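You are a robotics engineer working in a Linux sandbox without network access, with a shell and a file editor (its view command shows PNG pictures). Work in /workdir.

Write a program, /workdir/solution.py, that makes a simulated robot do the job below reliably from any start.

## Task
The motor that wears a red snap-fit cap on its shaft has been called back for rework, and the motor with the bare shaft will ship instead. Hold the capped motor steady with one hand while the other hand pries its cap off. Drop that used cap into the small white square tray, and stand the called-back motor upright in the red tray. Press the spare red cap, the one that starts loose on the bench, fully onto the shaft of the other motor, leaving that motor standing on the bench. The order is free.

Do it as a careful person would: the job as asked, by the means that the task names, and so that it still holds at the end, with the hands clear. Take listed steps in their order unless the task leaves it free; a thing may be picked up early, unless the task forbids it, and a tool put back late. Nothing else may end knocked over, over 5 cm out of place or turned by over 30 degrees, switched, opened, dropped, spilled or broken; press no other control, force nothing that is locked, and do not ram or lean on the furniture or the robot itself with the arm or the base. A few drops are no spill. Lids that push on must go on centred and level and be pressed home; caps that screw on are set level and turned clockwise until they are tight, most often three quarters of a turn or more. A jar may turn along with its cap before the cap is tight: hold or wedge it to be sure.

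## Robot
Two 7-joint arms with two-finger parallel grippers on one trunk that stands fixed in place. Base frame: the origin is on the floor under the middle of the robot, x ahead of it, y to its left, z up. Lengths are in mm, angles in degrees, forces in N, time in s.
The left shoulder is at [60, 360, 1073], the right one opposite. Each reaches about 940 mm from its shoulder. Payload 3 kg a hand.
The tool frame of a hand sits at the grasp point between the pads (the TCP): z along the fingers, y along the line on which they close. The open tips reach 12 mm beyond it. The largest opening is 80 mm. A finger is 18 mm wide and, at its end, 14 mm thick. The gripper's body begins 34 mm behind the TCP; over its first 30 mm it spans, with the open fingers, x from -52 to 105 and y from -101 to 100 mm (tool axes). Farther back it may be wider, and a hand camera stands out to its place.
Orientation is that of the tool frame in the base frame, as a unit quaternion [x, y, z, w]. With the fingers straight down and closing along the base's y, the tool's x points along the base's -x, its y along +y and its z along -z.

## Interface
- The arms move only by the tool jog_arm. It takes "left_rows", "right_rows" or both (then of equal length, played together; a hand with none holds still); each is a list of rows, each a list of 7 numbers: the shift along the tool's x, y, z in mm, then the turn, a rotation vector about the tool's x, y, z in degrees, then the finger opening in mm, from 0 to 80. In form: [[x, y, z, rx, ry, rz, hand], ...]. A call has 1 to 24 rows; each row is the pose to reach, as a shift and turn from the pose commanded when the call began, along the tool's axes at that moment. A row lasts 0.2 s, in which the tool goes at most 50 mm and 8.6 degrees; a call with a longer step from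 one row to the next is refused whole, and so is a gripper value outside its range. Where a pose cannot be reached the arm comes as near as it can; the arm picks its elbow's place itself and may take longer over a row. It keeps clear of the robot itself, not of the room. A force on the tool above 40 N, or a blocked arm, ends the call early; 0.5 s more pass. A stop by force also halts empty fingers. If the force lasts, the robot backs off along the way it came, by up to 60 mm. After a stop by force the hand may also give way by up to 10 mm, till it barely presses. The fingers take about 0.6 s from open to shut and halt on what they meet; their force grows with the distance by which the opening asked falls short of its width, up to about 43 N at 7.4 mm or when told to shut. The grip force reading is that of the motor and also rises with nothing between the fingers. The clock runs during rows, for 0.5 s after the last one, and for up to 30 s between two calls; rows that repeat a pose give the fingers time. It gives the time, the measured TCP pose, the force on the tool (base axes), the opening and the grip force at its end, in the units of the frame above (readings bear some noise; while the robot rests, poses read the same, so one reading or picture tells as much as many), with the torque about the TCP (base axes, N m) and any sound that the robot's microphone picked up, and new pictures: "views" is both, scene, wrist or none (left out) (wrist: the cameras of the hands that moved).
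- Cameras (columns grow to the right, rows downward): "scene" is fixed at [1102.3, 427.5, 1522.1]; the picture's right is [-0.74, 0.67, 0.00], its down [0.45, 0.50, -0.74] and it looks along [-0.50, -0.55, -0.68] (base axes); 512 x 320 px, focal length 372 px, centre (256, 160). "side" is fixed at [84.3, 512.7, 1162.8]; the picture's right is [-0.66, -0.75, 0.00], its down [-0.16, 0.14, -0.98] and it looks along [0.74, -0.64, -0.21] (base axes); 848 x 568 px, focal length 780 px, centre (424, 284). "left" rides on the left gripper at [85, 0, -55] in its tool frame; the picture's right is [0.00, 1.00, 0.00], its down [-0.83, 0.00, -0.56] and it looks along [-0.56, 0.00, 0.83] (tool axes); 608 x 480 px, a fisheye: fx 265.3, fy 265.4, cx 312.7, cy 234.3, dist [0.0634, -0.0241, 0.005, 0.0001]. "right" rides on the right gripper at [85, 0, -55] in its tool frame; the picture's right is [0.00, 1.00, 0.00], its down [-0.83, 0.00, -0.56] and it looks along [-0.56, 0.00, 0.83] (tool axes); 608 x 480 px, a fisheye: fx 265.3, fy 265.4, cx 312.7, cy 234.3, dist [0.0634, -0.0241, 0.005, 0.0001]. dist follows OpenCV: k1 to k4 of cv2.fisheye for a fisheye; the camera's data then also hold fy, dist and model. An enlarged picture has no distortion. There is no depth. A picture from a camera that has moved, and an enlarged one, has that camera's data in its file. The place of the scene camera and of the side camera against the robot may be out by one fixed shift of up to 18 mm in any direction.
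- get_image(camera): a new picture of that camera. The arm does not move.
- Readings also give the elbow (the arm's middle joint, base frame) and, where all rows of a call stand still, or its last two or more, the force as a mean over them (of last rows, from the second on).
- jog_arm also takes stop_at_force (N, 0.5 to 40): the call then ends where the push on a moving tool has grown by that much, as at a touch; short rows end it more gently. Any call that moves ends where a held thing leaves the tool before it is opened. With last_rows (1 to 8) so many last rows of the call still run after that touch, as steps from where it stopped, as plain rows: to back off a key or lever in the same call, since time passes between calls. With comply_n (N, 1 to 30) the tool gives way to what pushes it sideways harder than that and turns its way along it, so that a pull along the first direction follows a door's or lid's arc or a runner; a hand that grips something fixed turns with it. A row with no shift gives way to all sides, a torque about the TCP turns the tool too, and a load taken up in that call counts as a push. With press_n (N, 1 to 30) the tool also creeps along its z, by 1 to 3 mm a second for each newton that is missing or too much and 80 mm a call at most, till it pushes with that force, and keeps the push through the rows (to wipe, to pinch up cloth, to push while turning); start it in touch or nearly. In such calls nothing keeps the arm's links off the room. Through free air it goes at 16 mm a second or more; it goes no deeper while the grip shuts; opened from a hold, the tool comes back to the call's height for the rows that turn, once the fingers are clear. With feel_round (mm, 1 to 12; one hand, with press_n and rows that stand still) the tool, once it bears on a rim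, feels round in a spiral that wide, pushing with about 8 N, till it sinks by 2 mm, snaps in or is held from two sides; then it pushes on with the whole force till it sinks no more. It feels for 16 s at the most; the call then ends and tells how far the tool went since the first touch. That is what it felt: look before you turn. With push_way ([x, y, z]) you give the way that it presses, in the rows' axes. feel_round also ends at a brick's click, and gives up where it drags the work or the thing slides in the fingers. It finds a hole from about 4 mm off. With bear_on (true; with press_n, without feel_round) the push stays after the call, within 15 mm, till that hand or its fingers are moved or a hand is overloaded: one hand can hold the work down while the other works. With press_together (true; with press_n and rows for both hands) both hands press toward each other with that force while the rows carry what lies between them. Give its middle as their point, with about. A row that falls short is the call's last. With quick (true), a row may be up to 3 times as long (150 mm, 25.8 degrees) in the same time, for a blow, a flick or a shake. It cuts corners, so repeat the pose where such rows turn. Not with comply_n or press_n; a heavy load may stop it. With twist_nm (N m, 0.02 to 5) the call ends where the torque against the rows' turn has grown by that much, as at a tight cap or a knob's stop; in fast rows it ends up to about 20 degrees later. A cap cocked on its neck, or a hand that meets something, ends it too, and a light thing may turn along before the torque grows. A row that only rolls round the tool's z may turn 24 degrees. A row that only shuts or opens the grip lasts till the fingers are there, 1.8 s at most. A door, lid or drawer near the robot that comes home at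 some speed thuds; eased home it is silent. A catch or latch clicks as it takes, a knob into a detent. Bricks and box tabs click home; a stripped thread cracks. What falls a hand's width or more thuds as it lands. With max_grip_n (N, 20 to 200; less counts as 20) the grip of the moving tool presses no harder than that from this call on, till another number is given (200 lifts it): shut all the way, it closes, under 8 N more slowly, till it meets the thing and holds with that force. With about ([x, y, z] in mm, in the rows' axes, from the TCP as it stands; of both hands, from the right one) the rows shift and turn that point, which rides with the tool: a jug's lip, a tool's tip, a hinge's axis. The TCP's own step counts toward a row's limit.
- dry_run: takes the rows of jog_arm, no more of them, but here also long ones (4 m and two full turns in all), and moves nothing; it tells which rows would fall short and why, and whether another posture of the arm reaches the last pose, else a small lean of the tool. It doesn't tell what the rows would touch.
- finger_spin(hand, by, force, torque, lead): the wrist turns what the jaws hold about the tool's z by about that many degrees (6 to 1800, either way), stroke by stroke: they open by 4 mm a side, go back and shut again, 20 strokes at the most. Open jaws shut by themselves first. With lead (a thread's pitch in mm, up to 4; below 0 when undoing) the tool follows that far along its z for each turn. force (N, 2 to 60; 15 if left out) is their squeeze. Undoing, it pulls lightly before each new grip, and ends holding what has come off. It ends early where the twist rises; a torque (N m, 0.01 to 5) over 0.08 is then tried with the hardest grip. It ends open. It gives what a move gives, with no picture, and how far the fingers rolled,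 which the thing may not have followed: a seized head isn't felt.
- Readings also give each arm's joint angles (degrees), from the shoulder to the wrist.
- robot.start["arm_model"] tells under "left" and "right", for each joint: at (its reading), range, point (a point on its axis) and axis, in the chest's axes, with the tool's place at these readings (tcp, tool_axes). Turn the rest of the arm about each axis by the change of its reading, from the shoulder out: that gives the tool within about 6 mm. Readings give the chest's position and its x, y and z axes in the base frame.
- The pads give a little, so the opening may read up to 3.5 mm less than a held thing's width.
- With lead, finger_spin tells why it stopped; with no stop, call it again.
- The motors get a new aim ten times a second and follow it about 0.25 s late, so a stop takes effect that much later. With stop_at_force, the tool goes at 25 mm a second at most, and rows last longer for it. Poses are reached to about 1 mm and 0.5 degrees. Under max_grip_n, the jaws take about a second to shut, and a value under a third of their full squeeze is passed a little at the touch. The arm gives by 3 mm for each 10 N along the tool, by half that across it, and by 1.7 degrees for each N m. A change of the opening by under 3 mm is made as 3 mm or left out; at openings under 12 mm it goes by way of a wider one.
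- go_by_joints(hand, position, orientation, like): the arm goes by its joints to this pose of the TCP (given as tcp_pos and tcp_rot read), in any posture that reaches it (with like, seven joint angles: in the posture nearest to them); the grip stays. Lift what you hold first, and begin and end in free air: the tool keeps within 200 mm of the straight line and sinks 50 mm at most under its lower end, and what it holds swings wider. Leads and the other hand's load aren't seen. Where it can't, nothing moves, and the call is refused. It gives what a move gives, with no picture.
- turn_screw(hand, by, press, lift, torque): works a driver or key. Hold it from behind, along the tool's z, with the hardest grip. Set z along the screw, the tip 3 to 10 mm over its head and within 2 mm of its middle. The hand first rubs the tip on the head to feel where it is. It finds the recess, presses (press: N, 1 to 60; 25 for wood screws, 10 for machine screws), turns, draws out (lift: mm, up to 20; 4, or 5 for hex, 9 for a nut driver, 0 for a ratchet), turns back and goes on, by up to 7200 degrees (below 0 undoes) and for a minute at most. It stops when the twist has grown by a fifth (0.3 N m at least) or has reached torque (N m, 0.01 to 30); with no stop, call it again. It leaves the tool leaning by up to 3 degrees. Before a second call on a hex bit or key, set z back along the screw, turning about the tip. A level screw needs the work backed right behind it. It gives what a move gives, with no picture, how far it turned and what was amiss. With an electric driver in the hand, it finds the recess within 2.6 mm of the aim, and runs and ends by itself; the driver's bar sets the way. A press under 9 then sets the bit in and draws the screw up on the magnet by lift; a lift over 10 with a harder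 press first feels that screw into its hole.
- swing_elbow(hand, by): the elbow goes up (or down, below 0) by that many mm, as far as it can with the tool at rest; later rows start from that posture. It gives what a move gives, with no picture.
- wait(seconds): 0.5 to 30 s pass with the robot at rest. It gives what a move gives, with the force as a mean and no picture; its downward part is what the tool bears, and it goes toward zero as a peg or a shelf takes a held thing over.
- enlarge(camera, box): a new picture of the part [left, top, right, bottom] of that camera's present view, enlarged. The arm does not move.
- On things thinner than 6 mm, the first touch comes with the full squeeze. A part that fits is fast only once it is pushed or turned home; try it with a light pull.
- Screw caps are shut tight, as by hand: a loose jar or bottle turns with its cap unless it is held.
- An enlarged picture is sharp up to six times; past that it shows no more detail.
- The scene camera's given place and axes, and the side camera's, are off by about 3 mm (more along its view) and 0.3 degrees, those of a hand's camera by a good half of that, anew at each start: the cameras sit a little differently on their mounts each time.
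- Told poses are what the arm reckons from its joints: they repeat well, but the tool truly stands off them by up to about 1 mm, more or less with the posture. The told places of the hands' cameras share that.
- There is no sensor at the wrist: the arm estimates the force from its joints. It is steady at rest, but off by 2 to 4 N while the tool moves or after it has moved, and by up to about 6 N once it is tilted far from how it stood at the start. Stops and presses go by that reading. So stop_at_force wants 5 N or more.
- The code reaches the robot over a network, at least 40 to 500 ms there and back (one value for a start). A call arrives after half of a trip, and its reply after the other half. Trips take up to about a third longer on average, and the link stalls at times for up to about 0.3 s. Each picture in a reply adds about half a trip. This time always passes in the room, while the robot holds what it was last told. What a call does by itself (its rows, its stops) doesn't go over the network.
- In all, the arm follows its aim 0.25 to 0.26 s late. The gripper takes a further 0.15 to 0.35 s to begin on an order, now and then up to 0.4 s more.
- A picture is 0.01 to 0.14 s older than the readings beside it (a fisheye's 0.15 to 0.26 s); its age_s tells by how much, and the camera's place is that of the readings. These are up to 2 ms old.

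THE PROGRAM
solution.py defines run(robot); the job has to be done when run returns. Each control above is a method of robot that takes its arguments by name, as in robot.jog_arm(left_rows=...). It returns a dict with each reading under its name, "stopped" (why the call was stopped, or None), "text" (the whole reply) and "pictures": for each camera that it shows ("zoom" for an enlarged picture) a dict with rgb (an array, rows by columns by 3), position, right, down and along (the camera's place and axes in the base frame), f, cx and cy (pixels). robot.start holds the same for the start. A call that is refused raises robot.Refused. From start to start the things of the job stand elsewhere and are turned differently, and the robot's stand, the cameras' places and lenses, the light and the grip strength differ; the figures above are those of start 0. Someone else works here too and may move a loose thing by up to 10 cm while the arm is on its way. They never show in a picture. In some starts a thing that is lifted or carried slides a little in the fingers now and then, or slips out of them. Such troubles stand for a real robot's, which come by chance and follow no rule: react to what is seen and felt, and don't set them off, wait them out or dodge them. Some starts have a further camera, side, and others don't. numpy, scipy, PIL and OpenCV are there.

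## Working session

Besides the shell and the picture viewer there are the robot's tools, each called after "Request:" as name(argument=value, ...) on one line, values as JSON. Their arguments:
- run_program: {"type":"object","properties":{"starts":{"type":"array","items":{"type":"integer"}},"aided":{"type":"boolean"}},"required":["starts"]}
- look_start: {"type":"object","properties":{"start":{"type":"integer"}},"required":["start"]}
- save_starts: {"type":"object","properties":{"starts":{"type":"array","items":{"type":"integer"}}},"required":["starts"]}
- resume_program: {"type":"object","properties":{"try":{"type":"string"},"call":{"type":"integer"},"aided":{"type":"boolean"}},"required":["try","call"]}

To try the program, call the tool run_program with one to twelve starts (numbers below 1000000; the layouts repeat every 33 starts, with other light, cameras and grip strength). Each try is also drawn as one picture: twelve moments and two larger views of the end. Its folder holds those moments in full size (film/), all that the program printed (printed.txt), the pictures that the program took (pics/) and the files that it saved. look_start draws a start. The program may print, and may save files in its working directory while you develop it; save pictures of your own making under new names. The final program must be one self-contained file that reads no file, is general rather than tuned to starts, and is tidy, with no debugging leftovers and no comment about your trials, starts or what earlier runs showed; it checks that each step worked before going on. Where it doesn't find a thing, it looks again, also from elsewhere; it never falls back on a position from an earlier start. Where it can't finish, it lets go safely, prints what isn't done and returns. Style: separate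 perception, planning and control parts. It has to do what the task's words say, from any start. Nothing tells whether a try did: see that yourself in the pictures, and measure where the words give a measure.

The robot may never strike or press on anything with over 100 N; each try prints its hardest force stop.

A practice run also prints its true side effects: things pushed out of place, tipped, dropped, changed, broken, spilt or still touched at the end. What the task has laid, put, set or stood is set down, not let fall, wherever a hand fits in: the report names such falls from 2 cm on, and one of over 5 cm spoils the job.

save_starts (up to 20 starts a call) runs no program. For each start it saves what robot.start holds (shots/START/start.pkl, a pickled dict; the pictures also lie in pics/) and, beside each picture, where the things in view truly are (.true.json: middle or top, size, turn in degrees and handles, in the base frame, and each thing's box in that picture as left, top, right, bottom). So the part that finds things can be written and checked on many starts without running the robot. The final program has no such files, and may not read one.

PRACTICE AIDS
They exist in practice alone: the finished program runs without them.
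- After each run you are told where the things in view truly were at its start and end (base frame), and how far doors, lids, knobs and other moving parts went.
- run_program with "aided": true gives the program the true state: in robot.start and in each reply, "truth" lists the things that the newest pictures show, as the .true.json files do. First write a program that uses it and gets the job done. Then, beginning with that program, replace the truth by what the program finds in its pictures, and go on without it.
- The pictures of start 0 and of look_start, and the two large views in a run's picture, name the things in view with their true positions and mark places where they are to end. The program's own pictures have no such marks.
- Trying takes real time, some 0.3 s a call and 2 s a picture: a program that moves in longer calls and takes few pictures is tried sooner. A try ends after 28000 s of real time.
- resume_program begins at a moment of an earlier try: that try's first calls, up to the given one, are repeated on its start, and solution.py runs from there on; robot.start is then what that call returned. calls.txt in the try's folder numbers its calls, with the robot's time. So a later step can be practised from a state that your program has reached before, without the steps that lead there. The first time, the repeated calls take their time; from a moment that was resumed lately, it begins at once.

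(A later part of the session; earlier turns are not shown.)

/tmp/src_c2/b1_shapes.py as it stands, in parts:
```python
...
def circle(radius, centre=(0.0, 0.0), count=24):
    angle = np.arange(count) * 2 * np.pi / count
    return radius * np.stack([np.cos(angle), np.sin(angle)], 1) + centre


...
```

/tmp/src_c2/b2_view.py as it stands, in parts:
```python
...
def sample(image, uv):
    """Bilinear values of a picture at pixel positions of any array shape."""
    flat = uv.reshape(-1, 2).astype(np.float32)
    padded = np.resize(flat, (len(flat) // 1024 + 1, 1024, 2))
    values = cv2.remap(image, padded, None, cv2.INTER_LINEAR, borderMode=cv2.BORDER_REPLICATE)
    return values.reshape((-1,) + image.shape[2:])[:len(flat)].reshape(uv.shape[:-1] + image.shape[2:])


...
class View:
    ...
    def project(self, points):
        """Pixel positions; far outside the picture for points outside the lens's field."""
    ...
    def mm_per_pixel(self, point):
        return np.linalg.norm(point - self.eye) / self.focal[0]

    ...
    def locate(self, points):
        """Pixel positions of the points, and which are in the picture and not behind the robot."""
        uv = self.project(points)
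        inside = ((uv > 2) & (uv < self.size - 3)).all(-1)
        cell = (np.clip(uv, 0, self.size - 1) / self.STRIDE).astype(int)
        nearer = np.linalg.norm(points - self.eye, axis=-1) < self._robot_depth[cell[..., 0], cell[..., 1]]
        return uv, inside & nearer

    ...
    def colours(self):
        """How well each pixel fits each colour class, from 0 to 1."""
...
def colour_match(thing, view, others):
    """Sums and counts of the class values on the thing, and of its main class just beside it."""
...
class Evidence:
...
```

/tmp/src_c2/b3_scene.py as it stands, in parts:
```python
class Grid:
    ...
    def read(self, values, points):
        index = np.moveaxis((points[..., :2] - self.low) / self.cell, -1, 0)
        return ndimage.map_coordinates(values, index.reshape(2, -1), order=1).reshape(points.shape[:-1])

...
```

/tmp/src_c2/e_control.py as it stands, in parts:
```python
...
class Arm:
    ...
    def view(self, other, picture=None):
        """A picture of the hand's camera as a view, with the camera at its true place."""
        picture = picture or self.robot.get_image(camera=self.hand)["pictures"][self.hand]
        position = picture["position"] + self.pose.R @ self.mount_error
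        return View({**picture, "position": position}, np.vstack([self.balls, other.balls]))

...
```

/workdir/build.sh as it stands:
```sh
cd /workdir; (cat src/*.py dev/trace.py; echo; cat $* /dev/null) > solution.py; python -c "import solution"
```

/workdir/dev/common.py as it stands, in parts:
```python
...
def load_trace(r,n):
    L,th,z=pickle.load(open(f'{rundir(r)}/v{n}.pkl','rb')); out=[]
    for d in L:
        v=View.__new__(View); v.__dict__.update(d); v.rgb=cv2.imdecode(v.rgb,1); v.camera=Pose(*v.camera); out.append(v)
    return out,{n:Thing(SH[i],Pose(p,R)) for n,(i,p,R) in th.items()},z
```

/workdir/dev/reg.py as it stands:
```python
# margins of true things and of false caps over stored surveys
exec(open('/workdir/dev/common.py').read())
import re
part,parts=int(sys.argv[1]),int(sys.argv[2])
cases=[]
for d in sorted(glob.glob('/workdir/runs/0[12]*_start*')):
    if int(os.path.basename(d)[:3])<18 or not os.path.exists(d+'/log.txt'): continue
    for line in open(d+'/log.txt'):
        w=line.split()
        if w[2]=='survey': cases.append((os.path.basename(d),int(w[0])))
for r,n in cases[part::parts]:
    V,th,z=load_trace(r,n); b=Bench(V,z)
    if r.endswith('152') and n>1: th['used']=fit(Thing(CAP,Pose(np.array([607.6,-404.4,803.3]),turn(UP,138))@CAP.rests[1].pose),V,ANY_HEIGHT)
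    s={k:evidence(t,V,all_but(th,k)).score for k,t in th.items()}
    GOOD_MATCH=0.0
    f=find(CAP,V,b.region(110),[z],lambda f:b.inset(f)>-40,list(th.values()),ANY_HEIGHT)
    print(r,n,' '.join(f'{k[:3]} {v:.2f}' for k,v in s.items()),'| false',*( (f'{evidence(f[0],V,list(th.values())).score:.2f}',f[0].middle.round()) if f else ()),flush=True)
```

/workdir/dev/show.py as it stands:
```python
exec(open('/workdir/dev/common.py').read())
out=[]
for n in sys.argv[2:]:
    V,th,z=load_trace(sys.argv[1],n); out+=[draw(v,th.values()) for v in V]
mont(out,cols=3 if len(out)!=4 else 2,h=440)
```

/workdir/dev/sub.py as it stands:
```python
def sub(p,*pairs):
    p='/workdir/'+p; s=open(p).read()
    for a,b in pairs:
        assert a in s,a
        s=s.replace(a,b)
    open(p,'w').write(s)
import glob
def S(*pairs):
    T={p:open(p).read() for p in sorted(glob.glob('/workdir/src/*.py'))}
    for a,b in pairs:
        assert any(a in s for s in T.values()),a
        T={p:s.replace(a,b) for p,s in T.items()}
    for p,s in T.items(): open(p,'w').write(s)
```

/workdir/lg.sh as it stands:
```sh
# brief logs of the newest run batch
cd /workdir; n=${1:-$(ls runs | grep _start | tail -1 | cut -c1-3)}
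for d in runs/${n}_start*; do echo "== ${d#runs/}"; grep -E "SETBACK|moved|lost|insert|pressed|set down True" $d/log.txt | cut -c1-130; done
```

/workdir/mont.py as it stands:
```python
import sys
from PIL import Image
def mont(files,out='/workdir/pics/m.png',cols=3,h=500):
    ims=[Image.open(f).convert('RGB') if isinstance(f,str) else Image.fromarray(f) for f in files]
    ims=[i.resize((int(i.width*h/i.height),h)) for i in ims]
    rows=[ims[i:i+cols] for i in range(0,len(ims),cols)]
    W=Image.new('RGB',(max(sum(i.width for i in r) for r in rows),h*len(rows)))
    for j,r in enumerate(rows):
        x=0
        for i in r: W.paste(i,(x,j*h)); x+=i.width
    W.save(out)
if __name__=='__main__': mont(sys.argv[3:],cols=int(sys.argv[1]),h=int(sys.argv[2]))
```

```bash
cd /workdir && cat > /tmp/ed.py <<'E'
exec(open('/workdir/dev/sub.py').read())
S(('''    @cached_property
    def gradients(self):''','''    @cached_property
    def cardboard(self):
        """The larger brown areas."""
        return cv2.morphologyEx(cv2.medianBlur(self.colours["brown"], 5), cv2.MORPH_OPEN, np.ones((11, 11)))

    @cached_property
    def gradients(self):'''),
('''    """Which points none of the other things hides from the camera."""
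    free = np.ones(len(points), bool)
''','''    """Which points neither a carton nor one of the other things hides from the camera."""
    free = sample(view.cardboard, view.project(points)) < 0.5
'''),
('''    seen: float      # how much of the thing is in sight, summed over the pictures
''','''    seen: float      # share of the thing that is in sight, in the picture that shows most
'''),
('min(self.seen / 0.3, 1.0)','min(self.seen / 0.6, 1.0)'),
('''    hits, sums = [np.zeros(1)], np.zeros(5)
''','''    hits, sums, seen = [np.zeros(1)], np.zeros(4), 0.0
'''),
('''        sums += colour_match(thing, view, others)
    colour = sums[0] / max(sums[1], 1) - 0.7 * sums[2] / max(sums[3], 150)
    return Evidence(np.concatenate(hits).mean(), colour, sums[4])''','''        *counts, share = colour_match(thing, view, others)
        sums += np.array(counts) / max(view.mm_per_pixel(thing.middle) / 1.5, 1) ** 3
        seen = max(seen, share)
    colour = sums[0] / max(sums[1], 1) - 0.7 * sums[2] / max(sums[3], 150)
    return Evidence(np.concatenate(hits).mean(), colour, seen)'''),
('''    """Sums and counts of the class values on the thing, and of its main class just beside it."""''',
 '''    """Sum and count of the class values on the thing, the same of its main class beside it, and its share in sight."""'''),
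('''    return np.array([inside.sum(), len(inside), outside.sum(), len(outside), (on & seen).sum() / max(on.sum(), 1)])''',
 '''    return inside.sum(), len(inside), outside.sum(), len(outside), (on & seen).sum() / max(on.sum(), 1)'''))
E
python /tmp/ed.py
cat > dev/reg.sh <<'E'
cd /workdir
(OMP_NUM_THREADS=1 timeout 550 python dev/reg.py 0 2 > /tmp/r0.txt 2>&1 &  OMP_NUM_THREADS=1 timeout 550 python dev/reg.py 1 2 > /tmp/r1.txt 2>&1; wait); sort /tmp/r0.txt /tmp/r1.txt > /tmp/reg_new.txt
python - <<'P'
import re,collections,numpy as np
for f in ('old','new'):
    D=collections.defaultdict(list)
    for l in open(f'/tmp/reg_{f}.txt'):
        if 'start' not in l: print(l.rstrip()); continue
        for k,v in re.findall(r'([a-z]+) (\d\.\d\d)',l): D[k].append((float(v),l.split()[0][9:]+':'+l.split()[1]))
    for k,v in D.items(): v.sort(reverse=k=='false'); print(f,k,'med',np.median([x for x,_ in v]),v[:5])
P
E
sh dev/reg.sh
```

```text
old tra med 0.84 [(0.71, '134:35'), (0.74, '146:51'), (0.76, '134:1'), (0.76, '137:34'), (0.76, '138:35')]
old shi med 0.64 [(0.48, '143:35'), (0.53, '137:34'), (0.53, '143:1'), (0.54, '137:1'), (0.58, '135:1')]
old rew med 0.55 [(0.36, '151:35'), (0.41, '135:38'), (0.42, '132:43'), (0.42, '134:35'), (0.42, '142:35')]
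old cup med 0.78 [(0.52, '148:35'), (0.55, '152:36'), (0.57, '152:35'), (0.63, '154:31'), (0.65, '148:1')]
old spa med 0.72 [(0.48, '154:1'), (0.58, '134:1'), (0.59, '151:1'), (0.63, '145:1'), (0.65, '146:1')]
old use med 0.51 [(0.24, '152:35'), (0.27, '152:36'), (0.3, '148:35'), (0.38, '154:31'), (0.42, '150:43')]
old false med 0.17 [(0.39, '133:1'), (0.28, '152:36'), (0.26, '141:1'), (0.25, '155:1'), (0.24, '134:35')]
new tra med 0.85 [(0.71, '134:35'), (0.76, '134:1'), (0.78, '145:35'), (0.78, '154:1'), (0.78, '154:41')]
new shi med 0.65 [(0.49, '143:35'), (0.53, '137:34'), (0.54, '143:1'), (0.56, '137:1'), (0.58, '154:41')]
new rew med 0.58 [(0.38, '151:35'), (0.45, '134:35'), (0.45, '135:38'), (0.46, '142:35'), (0.47, '132:43')]
new cup med 0.8 [(0.66, '148:35'), (0.67, '154:31'), (0.69, '151:35'), (0.7, '146:41'), (0.7, '146:51')]
new spa med 0.74 [(0.49, '154:1'), (0.57, '134:1'), (0.61, '151:1'), (0.65, '146:1'), (0.67, '145:1')]
new use med 0.54 [(0.41, '154:31'), (0.43, '148:35'), (0.45, '150:43'), (0.49, '138:35'), (0.5, '142:35')]
new false med 0.17 [(0.39, '141:1'), (0.38, '133:1'), (0.36, '155:1'), (0.24, '152:36'), (0.23, '146:19')]
```

```bash
cd /workdir && grep -E "141 1 |133 1 |155 1 |154 1 " /tmp/reg_new.txt; cat > dev/crop.py <<'E'
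exec(open('/workdir/dev/common.py').read())
out=[]
for a in sys.argv[1:]:
    r,n,*P=a.split(','); P=np.array(P,float)
    V,th,z=load_trace(r,n)
    for v in V:
        uv,ok=v.locate(P[None])
        if ok[0]:
            u=uv[0].astype(int); h=int(np.clip(80/v.mm_per_pixel(P),20,90))
            im=cv2.getRectSubPix(v.rgb,(2*h,2*h),tuple(map(float,uv[0])))
            im=cv2.resize(im,(200,200),interpolation=cv2.INTER_CUBIC); cv2.circle(im,(100,100),2,(255,255,0),-1); cv2.putText(im,r,(3,15),0,.5,(255,255,0)); out.append(im)
mont(out,cols=7,h=180)
E
OMP_NUM_THREADS=1 python dev/crop.py $(grep -E "141 1 |133 1 |155 1 " /tmp/reg_new.txt | sed -E 's/.*start([0-9]+) ([0-9]+).*\[ *(-?[0-9]+)\. +(-?[0-9]+)\. +([0-9]+)\.\]/\1,\2,\3,\4,\5/')
```

```text
018_start133 1 tra 0.90 shi 0.73 rew 0.50 cup 0.82 spa 0.73 | false 0.38 [803. -47. 817.]
019_start141 1 tra 0.87 shi 0.69 rew 0.58 cup 0.81 spa 0.77 | false 0.39 [  937. -1298.   804.]
021_start154 1 tra 0.78 rew 0.61 shi 0.59 cup 0.71 spa 0.49 | false 0.17 [825. -74. 817.]
021_start155 1 tra 0.86 rew 0.60 shi 0.58 cup 0.84 spa 0.81 | false 0.36 [1023.   26.  806.]
```

View /workdir/pics/m.png

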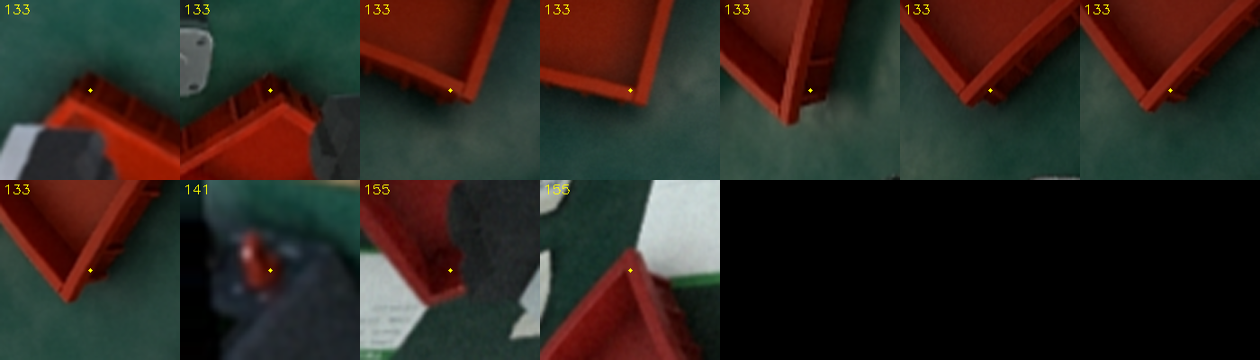

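```bash
cd /workdir && sh build.sh
```

```text
(no output)
```

Request:
run_program(starts=[157,158,159,160,161,162])

```text
start 157: the program ran to its end; ended at 532 s after 239 calls; force stops 0; side effects: none; picture: runs/022_start157/film.png
truly, at the start (base frame, mm): finished motor middle [756.0, 216.0, 834.0], turned -28.0 degrees; shaft cap middle [756.0, 215.0, 896.0], turned -28.0 degrees; white counting cup middle [663.0, -321.0, 812.0], turned 33.0 degrees; red rework tray top [897.0, 84.0, 796.0], turned 178.0 degrees; finished motor middle [687.0, -1.0, 834.0], turned -81.0 degrees; front carton flap middle [664.0, -570.0, 978.0], turned to 142.3 degrees (shut 0.0, open 150.0); motor shaft middle [686.0, -1.0, 892.0], turned to -0.0 degrees (shut 0.0, open 360.0); back carton flap middle [833.0, -575.0, 977.0], turned to 144.9 degrees (shut 0.0, open 150.0); shipping carton middle [748.0, -572.0, 875.0], turned -92.0 degrees; shaft cap middle [852.0, -85.0, 805.0], turned 88.0 degrees
truly, at the end (base frame, mm): finished motor middle [873.0, 83.0, 838.0], turned -91.0 degrees; shaft cap middle [660.0, -345.0, 804.0], turned -141.0 degrees; white counting cup middle [663.0, -321.0, 812.0], turned 33.0 degrees; finished motor middle [688.0, -1.0, 834.0], turned -81.0 degrees; front carton flap middle [664.0, -570.0, 978.0], turned to 142.3 degrees (shut 0.0, open 150.0)
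truly, parts that move: front carton flap turns from 0 (shut) to 150 (open) degrees: 142.3 at the start, 142.3 to 142.3 on the way, 142.3 at the end; motor shaft turns from 0 (shut) to 360 (open) degrees: -0 at the start, -2.2 to -0 on the way, 0 at the end; back carton flap turns from 0 (shut) to 150 (open) degrees: 144.9 at the start, 144.9 to 144.9 on the way, 144.9 at the end; packing bench left drawer slides from 0 (shut) to 340 (open) mm: 0 at the start, 0 to 0 on the way, 0 at the end; blow-off box blow button slides from 0 (shut) to 4 (open) mm: -0 at the start, -0 to -0 on the way, -0 at the end; blow-off box power switch turns from 0 (shut) to 90 (open) degrees: 0 at the start, 0 to 0 on the way, 0 at the end; back carton flap turns from 0 (shut) to 150 (open) degrees: 144.9 at the start, 144.9 to 144.9 on the way, 144.9 at the end; front carton flap turns from 0 (shut) to 150 (open) degrees: 142.3 at the start, 142.3 to 142.3 on the way, 142.3 at the end
Setback: stopped in row 18 (right hand): the held thing left the tool; the commanded pose is now the measured one
Setback: the used cap did not come to rest where it should
Setback: stopped in row 15 (left hand): the held thing left the tool; the commanded pose is now the measured one
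The job is done.

start 158: the program ran to its end; ended at 317 s after 132 calls; force stops 0; side effects: none; picture: runs/022_start158/film.png
truly, at the start (base frame, mm): finished motor middle [729.0, 201.0, 836.0], turned -83.0 degrees; shaft cap middle [728.0, 201.0, 898.0], turned -83.0 degrees; white counting cup middle [732.0, -431.0, 814.0], turned 16.0 degrees; red rework tray top [894.0, 54.0, 798.0], turned -10.0 degrees; finished motor middle [625.0, -72.0, 836.0], turned -78.0 degrees; motor shaft middle [624.0, -72.0, 893.0], turned to 0.0 degrees (shut 0.0, open 360.0); blow-off box blow button middle [821.0, 490.0, 848.0], slid to -0.0 (shut 0.0, open 4.0); shaft cap middle [847.0, -141.0, 806.0], turned 87.0 degrees; desiccant sachet middle [923.0, 196.0, 798.0]; front carton flap middle [650.0, -622.0, 979.0], turned to 143.5 degrees (shut 0.0, open 150.0)
truly, at the end (base frame, mm): finished motor middle [892.0, 53.0, 840.0], turned 170.0 degrees; shaft cap middle [751.0, -439.0, 806.0], turned 40.0 degrees; white counting cup middle [732.0, -431.0, 814.0], turned 16.0 degrees; finished motor middle [626.0, -72.0, 836.0], turned -78.0 degrees; front carton flap middle [650.0, -622.0, 979.0], turned to 143.5 degrees (shut 0.0, open 150.0)
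truly, parts that move: motor shaft turns from 0 (shut) to 360 (open) degrees: 0 at the start, 0 to 0 on the way, 0 at the end; blow-off box blow button slides from 0 (shut) to 4 (open) mm: -0 at the start, -0 to -0 on the way, -0 at the end; front carton flap turns from 0 (shut) to 150 (open) degrees: 143.5 at the start, 143.5 to 143.5 on the way, 143.5 at the end; back carton flap turns from 0 (shut) to 150 (open) degrees: 135.3 at the start, 135.3 to 135.3 on the way, 135.3 at the end; packing bench left drawer slides from 0 (shut) to 340 (open) mm: 0 at the start, 0 to 0 on the way, 0 at the end; blow-off box power switch turns from 0 (shut) to 90 (open) degrees: 0 at the start, 0 to 0 on the way, 0 at the end; back carton flap turns from 0 (shut) to 150 (open) degrees: 135.3 at the start, 135.3 to 135.3 on the way, 135.3 at the end; front carton flap turns from 0 (shut) to 150 (open) degrees: 143.5 at the start, 143.5 to 143.5 on the way, 143.5 at the end
The job is done.

start 159: the program ran to its end; ended at 321 s after 147 calls; force stops 0; side effects: none; picture: runs/022_start159/film.png
truly, at the start (base frame, mm): finished motor middle [685.0, 296.0, 833.0], turned -34.0 degrees; shaft cap middle [685.0, 295.0, 895.0], turned -34.0 degrees; white counting cup middle [942.0, -120.0, 811.0], turned -164.0 degrees; red rework tray top [888.0, 173.0, 795.0], turned -176.0 degrees; finished motor middle [705.0, 0.0, 833.0], turned -147.0 degrees; motor shaft middle [705.0, 1.0, 891.0], turned to 0.0 degrees (shut 0.0, open 360.0)
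truly, at the end (base frame, mm): finished motor middle [888.0, 172.0, 837.0], turned -86.0 degrees; shaft cap middle [910.0, -124.0, 807.0], turned -28.0 degrees; white counting cup middle [942.0, -120.0, 811.0], turned -164.0 degrees; red rework tray top [888.0, 173.0, 795.0], turned -176.0 degrees; finished motor middle [717.0, -72.0, 833.0], turned -162.0 degrees; front carton flap middle [768.0, -514.0, 984.0], turned to 122.4 degrees (shut 0.0, open 150.0)
truly, parts that move: motor shaft turns from 0 (shut) to 360 (open) degrees: 0 at the start, 0 to 0.2 on the way, 0.2 at the end; front carton flap turns from 0 (shut) to 150 (open) degrees: 122.4 at the start, 122.4 to 122.4 on the way, 122.4 at the end; back carton flap turns from 0 (shut) to 150 (open) degrees: 131.2 at the start, 131.2 to 131.2 on the way, 131.2 at the end; blow-off box blow button slides from 0 (shut) to 4 (open) mm: -0 at the start, -0 to -0 on the way, -0 at the end; packing bench left drawer slides from 0 (shut) to 340 (open) mm: 0 at the start, 0 to 0 on the way, 0 at the end; blow-off box power switch turns from 0 (shut) to 90 (open) degrees: 0 at the start, 0 to 0 on the way, 0 at the end; front carton flap turns from 0 (shut) to 150 (open) degrees: 122.4 at the start, 122.4 to 122.4 on the way, 122.4 at the end; front carton flap turns from 0 (shut) to 150 (open) degrees: 139 at the start, 139 to 139 on the way, 139 at the end
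The job is done.

start 160: the program ran to its end; ended at 352 s after 151 calls; force stops 0; side effects: none; picture: runs/022_start160/film.png
truly, at the start (base frame, mm): finished motor middle [573.0, -391.0, 849.0], turned 64.0 degrees; shaft cap middle [574.0, -391.0, 911.0], turned 64.0 degrees; white counting cup middle [454.0, -707.0, 827.0], turned 144.0 degrees; red rework tray top [713.0, -564.0, 811.0], turned 125.0 degrees; finished motor middle [410.0, -444.0, 849.0], turned 154.0 degrees; motor shaft middle [410.0, -443.0, 906.0], turned to -0.0 degrees (shut 0.0, open 360.0); shaft cap middle [552.0, -644.0, 819.0], turned 47.0 degrees
truly, at the end (base frame, mm): finished motor middle [711.0, -563.0, 853.0], turned 95.0 degrees; shaft cap middle [453.0, -706.0, 818.0], turned 38.0 degrees; white counting cup middle [454.0, -707.0, 827.0], turned 144.0 degrees; red rework tray top [713.0, -564.0, 811.0], turned 125.0 degrees; finished motor middle [410.0, -444.0, 849.0], turned 154.0 degrees; shaft cap middle [410.0, -443.0, 911.0], turned 10.0 degrees; motor shaft middle [410.0, -443.0, 906.0], turned to -0.2 degrees (shut 0.0, open 360.0); motor shaft middle [712.0, -563.0, 910.0], turned to -0.2 degrees (shut 0.0, open 360.0); front carton flap middle [97.0, -891.0, 999.0], turned to 122.8 degrees (shut 0.0, open 150.0)
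truly, parts that move: motor shaft turns from 0 (shut) to 360 (open) degrees: -0 at the start, -0.2 to -0 on the way, -0.2 at the end; back carton flap turns from 0 (shut) to 150 (open) degrees: 146 at the start, 146 to 146 on the way, 146 at the end; front carton flap turns from 0 (shut) to 150 (open) degrees: 124.1 at the start, 122.8 to 124.1 on the way, 122.8 at the end; back carton flap turns from 0 (shut) to 150 (open) degrees: 146 at the start, 146 to 146 on the way, 146 at the end; back carton flap turns from 0 (shut) to 150 (open) degrees: 142.1 at the start, 142.1 to 142.1 on the way, 142.1 at the end; front carton flap turns from 0 (shut) to 150 (open) degrees: 122.8 at the start, 122.8 to 122.8 on the way, 122.8 at the end; front carton flap turns from 0 (shut) to 150 (open) degrees: 124.1 at the start, 124.1 to 124.1 on the way, 124.1 at the end; packing bench left drawer slides from 0 (shut) to 340 (open) mm: 0 at the start, 0 to 0 on the way, 0 at the end
The job is done.

start 161: the program ran to its end; ended at 354 s after 148 calls; force stops 0; side effects: none; picture: runs/022_start161/film.png
truly, at the start (base frame, mm): finished motor middle [782.0, 399.0, 842.0], turned -80.0 degrees; shaft cap middle [781.0, 399.0, 904.0], turned -80.0 degrees; white counting cup middle [778.0, -34.0, 820.0], turned 2.0 degrees; red rework tray top [890.0, 268.0, 804.0], turned -174.0 degrees; finished motor middle [715.0, 88.0, 842.0], turned -81.0 degrees; motor shaft middle [714.0, 88.0, 900.0], turned to 0.0 degrees (shut 0.0, open 360.0); shaft cap middle [884.0, 56.0, 812.0], turned 97.0 degrees; front carton flap middle [768.0, -450.0, 986.0], turned to 141.8 degrees (shut 0.0, open 150.0)
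truly, at the end (base frame, mm): finished motor middle [864.0, 263.0, 846.0], turned 155.0 degrees; shaft cap middle [777.0, -45.0, 816.0], turned -174.0 degrees; white counting cup middle [778.0, -34.0, 820.0], turned 2.0 degrees; red rework tray top [890.0, 268.0, 804.0], turned -174.0 degrees; finished motor middle [715.0, 88.0, 842.0], turned -82.0 degrees; front carton flap middle [768.0, -450.0, 986.0], turned to 141.8 degrees (shut 0.0, open 150.0)
truly, parts that move: motor shaft turns from 0 (shut) to 360 (open) degrees: 0 at the start, -0.3 to 0 on the way, -0.3 at the end; front carton flap turns from 0 (shut) to 150 (open) degrees: 141.8 at the start, 141.8 to 141.8 on the way, 141.8 at the end; back carton flap turns from 0 (shut) to 150 (open) degrees: 125.8 at the start, 125.8 to 125.8 on the way, 125.8 at the end; blow-off box blow button slides from 0 (shut) to 4 (open) mm: -0 at the start, -0 to -0 on the way, -0 at the end; packing bench left drawer slides from 0 (shut) to 340 (open) mm: 0 at the start, 0 to 0 on the way, 0 at the end; front carton flap turns from 0 (shut) to 150 (open) degrees: 141.8 at the start, 141.8 to 141.8 on the way, 141.8 at the end; front carton flap turns from 0 (shut) to 150 (open) degrees: 142.2 at the start, 142.2 to 142.2 on the way, 142.2 at the end; blow-off box power switch turns from 0 (shut) to 90 (open) degrees: 0 at the start, 0 to 0 on the way, 0 at the end
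The job is done.

start 162: the program ran to its end; ended at 327 s after 135 calls; force stops 0; side effects: none; picture: runs/022_start162/film.png
truly, at the start (base frame, mm): finished motor middle [741.0, 150.0, 844.0], turned 102.0 degrees; shaft cap middle [742.0, 150.0, 906.0], turned 102.0 degrees; white counting cup middle [599.0, -501.0, 822.0], turned -90.0 degrees; red rework tray top [796.0, -28.0, 806.0], turned -9.0 degrees; finished motor middle [643.0, -204.0, 844.0], turned 99.0 degrees; motor shaft middle [644.0, -204.0, 902.0], turned to -0.0 degrees (shut 0.0, open 360.0); blow-off box blow button middle [835.0, 426.0, 856.0], slid to -0.0 (shut 0.0, open 4.0); front carton flap middle [633.0, -680.0, 995.0], turned to 119.4 degrees (shut 0.0, open 150.0); blow-off box power switch middle [835.0, 508.0, 856.0], turned to 0.0 degrees (shut 0.0, open 90.0); red rework tray middle [796.0, -28.0, 824.0], turned -9.0 degrees; desiccant sachet middle [926.0, 128.0, 806.0]; shaft cap middle [838.0, -206.0, 814.0], turned 85.0 degrees
truly, at the end (base frame, mm): finished motor middle [819.0, -31.0, 848.0], turned 81.0 degrees; shaft cap middle [623.0, -509.0, 814.0], turned -128.0 degrees; white counting cup middle [599.0, -501.0, 822.0], turned -90.0 degrees; red rework tray top [796.0, -28.0, 806.0], turned -9.0 degrees; finished motor middle [643.0, -204.0, 844.0], turned 99.0 degrees; front carton flap middle [633.0, -680.0, 995.0], turned to 119.4 degrees (shut 0.0, open 150.0); shipping carton middle [708.0, -687.0, 884.0], turned -95.0 degrees
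truly, parts that move: motor shaft turns from 0 (shut) to 360 (open) degrees: -0 at the start, -0 to -0 on the way, -0 at the end; blow-off box blow button slides from 0 (shut) to 4 (open) mm: -0 at the start, -0 to -0 on the way, -0 at the end; front carton flap turns from 0 (shut) to 150 (open) degrees: 119.4 at the start, 119.4 to 119.4 on the way, 119.4 at the end; blow-off box power switch turns from 0 (shut) to 90 (open) degrees: 0 at the start, 0 to 0 on the way, 0 at the end; back carton flap turns from 0 (shut) to 150 (open) degrees: 126.5 at the start, 126.5 to 126.5 on the way, 126.5 at the end; blow-off box guard lid turns from 0 (shut) to 100 (open) degrees: -0 at the start, -0 to -0 on the way, -0 at the end; front carton flap turns from 0 (shut) to 150 (open) degrees: 119.4 at the start, 119.4 to 119.4 on the way, 119.4 at the end; front carton flap turns from 0 (shut) to 150 (open) degrees: 130.1 at the start, 130.1 to 130.1 on the way, 130.1 at the end
The job is done.
```

```bash
cd /workdir && sh lg.sh 022
```

```text
== 022_start157
12 t110 insert [0. 0.] True [-0.3  0.1  2.5] [-0.5  0.3  1. ]
13 t119 pressed [-0.8  0.1  1.3] [-0.6  1.6  0.4] snap
22 t198 SETBACK stopped in row 18 (right hand): the held thing left the tool; the commanded pose is now the measured one
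34 t312 set down True [ 0.2 -0.2 11.6] [-0.3  2.4  1. ]
35 t312 SETBACK the used cap did not come to rest where it should
41 t403 SETBACK stopped in row 15 (left hand): the held thing left the tool; the commanded pose is now the measured one
50 t490 set down True [-0.4  0.2  2.6] [ 1.7 -1.7 -5.5]
== 022_start158
12 t110 insert [0. 0.] True [0.5 0.1 2.4] [-1.8  2.6  1.6]
13 t117 pressed [0.5 0.2 1. ] [-1.1  3.2  0.5] snap
33 t269 set down True [0.1 0.5 1.6] [-0.3 -1.9 -6.5]
== 022_start159
21 t188 set down True [-1.1 -0.2  2.1] [-0.1  3.2 -5.8]
28 t231 set down True [-0.2 -0.4  0.9] [ 1.2  2.4 -5.9]
39 t265 insert [0. 0.] True [-0.3 -0.6  3.7] [-2.   3.9  2.1]
40 t275 pressed [-0.  -0.1  2.4] [-0.5  0.8  3.8] snap
== 022_start160
12 t102 insert [0. 0.] True [ 0.3 -0.4 22. ] [ 1.  -0.7  4.5]
13 t105 insert [0.7 0. ] True [-0.9  0.3 21.8] [1.  0.9 3.3]
14 t108 insert [0.4 0.6] True [ 0.2  0.5 22. ] [-0.1 -1.5  2.6]
15 t110 insert [-0.3  0.6] True [ 0.2 -0.3 21.9] [ 0.1 -1.   2.1]
16 t116 insert [-0.7  0. ] True [-0.3 -0.2  2.7] [ 0.  -1.7  3.6]
17 t123 pressed [-0.5 -0.6  1.4] [-0.6 -1.   3.3] snap
25 t169 set down True [0.1 0.5 1.8] [ 1.4 -1.2 -7.6]
45 t315 set down True [-0.7  0.3  2.7] [ 0.6 -0.6 -8.1]
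== 022_start161
12 t112 insert [0. 0.] False [ 0.4 -0.2  2.1] [-1.  -0.8  2.9]
13 t120 pressed [-0.  -0.2  0.7] [ 0.  -1.5 -0.8] snap
21 t175 set down True [0.2 0.2 2.2] [ 0.8 -0.4 -7.9]
41 t304 set down True [-0.4 -0.1  1.6] [-0.1  0.5 -4.2]
== 022_start162
12 t108 insert [0. 0.] False [-0.2 -0.1  2.6] [-0.9  1.5  5.5]
13 t115 pressed [-0.7  0.   1.4] [0.7 3.  2. ] snap
33 t278 set down True [-0.3  0.8  0.3] [-0.4  2.6 -7.1]
```

```bash
cd /workdir && sed -n 19,44p runs/022_start157/log.txt | cut -c1-200; OMP_NUM_THREADS=1 python dev/show.py 157 27 33 36
```

```text
19 t162 glance rework
20 t162 grasp rework [1.1 1.1 2.1]
21 t175 pulled 15.7 pop [1.6 2.6 1.6] [0.8 3.6 0.3]
22 t198 SETBACK stopped in row 18 (right hand): the held thing left the tool; the commanded pose is now the measured one
23 t248 survey z790.0 n6 tray[896  84 810] shipping*[686  -1 831] rework[755 216 831] cup[ 663 -322  810] used~[688 -72 798]
24 t248 step used->cup r [690. -75. 806.] az120 lean37A h14 c3.3
25 t272 glance used
26 t275 glance used
27 t278 step used->cup r [688. -70. 806.] az120 lean37A h14 c3.6
28 t284 glance used
29 t287 glance used
30 t287 grasp used [-0.1  0.2  0. ]
31 t304 glance None
32 t308 glance cup
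33 t308 in hand [-0.5  0.2 -0.6] [ 0.   1.1 -0. ] e0.96
34 t312 set down True [ 0.2 -0.2 11.6] [-0.3  2.4  1. ]
35 t312 SETBACK the used cap did not come to rest where it should
36 t352 survey z790.0 n6 tray[897  84 810] shipping*[686  -1 830] rework[756 217 829] cup[ 664 -322  810] used~[ 661 -347  802]
37 t352 step rework->tray l [751. 208. 856.] az63 lean30A h67 c1.1
38 t383 glance rework
39 t385 glance rework
40 t385 grasp rework [-0.9 -0.2  2.7]
41 t403 SETBACK stopped in row 15 (left hand): the held thing left the tool; the commanded pose is now the measured one
42 t441 survey z790.0 n6 tray[896  84 810] shipping*[686  -1 830] cup[ 663 -322  810] used~[ 661 -347  802] rework[848 218 832]
43 t441 step rework->tray l [840. 214. 860.] az30 lean30A h67 c1.2
44 t459 glance reworkTraceback (most recent call last):
  File "/workdir/dev/show.py", line 4, in <module>
    V,th,z=load_trace(sys.argv[1],n); out+=[draw(v,th.values()) for v in V]
           ~~~~~~~~~~^^^^^^^^^^^^^^^
  File "<string>", line 20, in load_trace
FileNotFoundError: [Errno 2] No such file or directory: '/workdir/runs/022_start157/v27.pkl'
```

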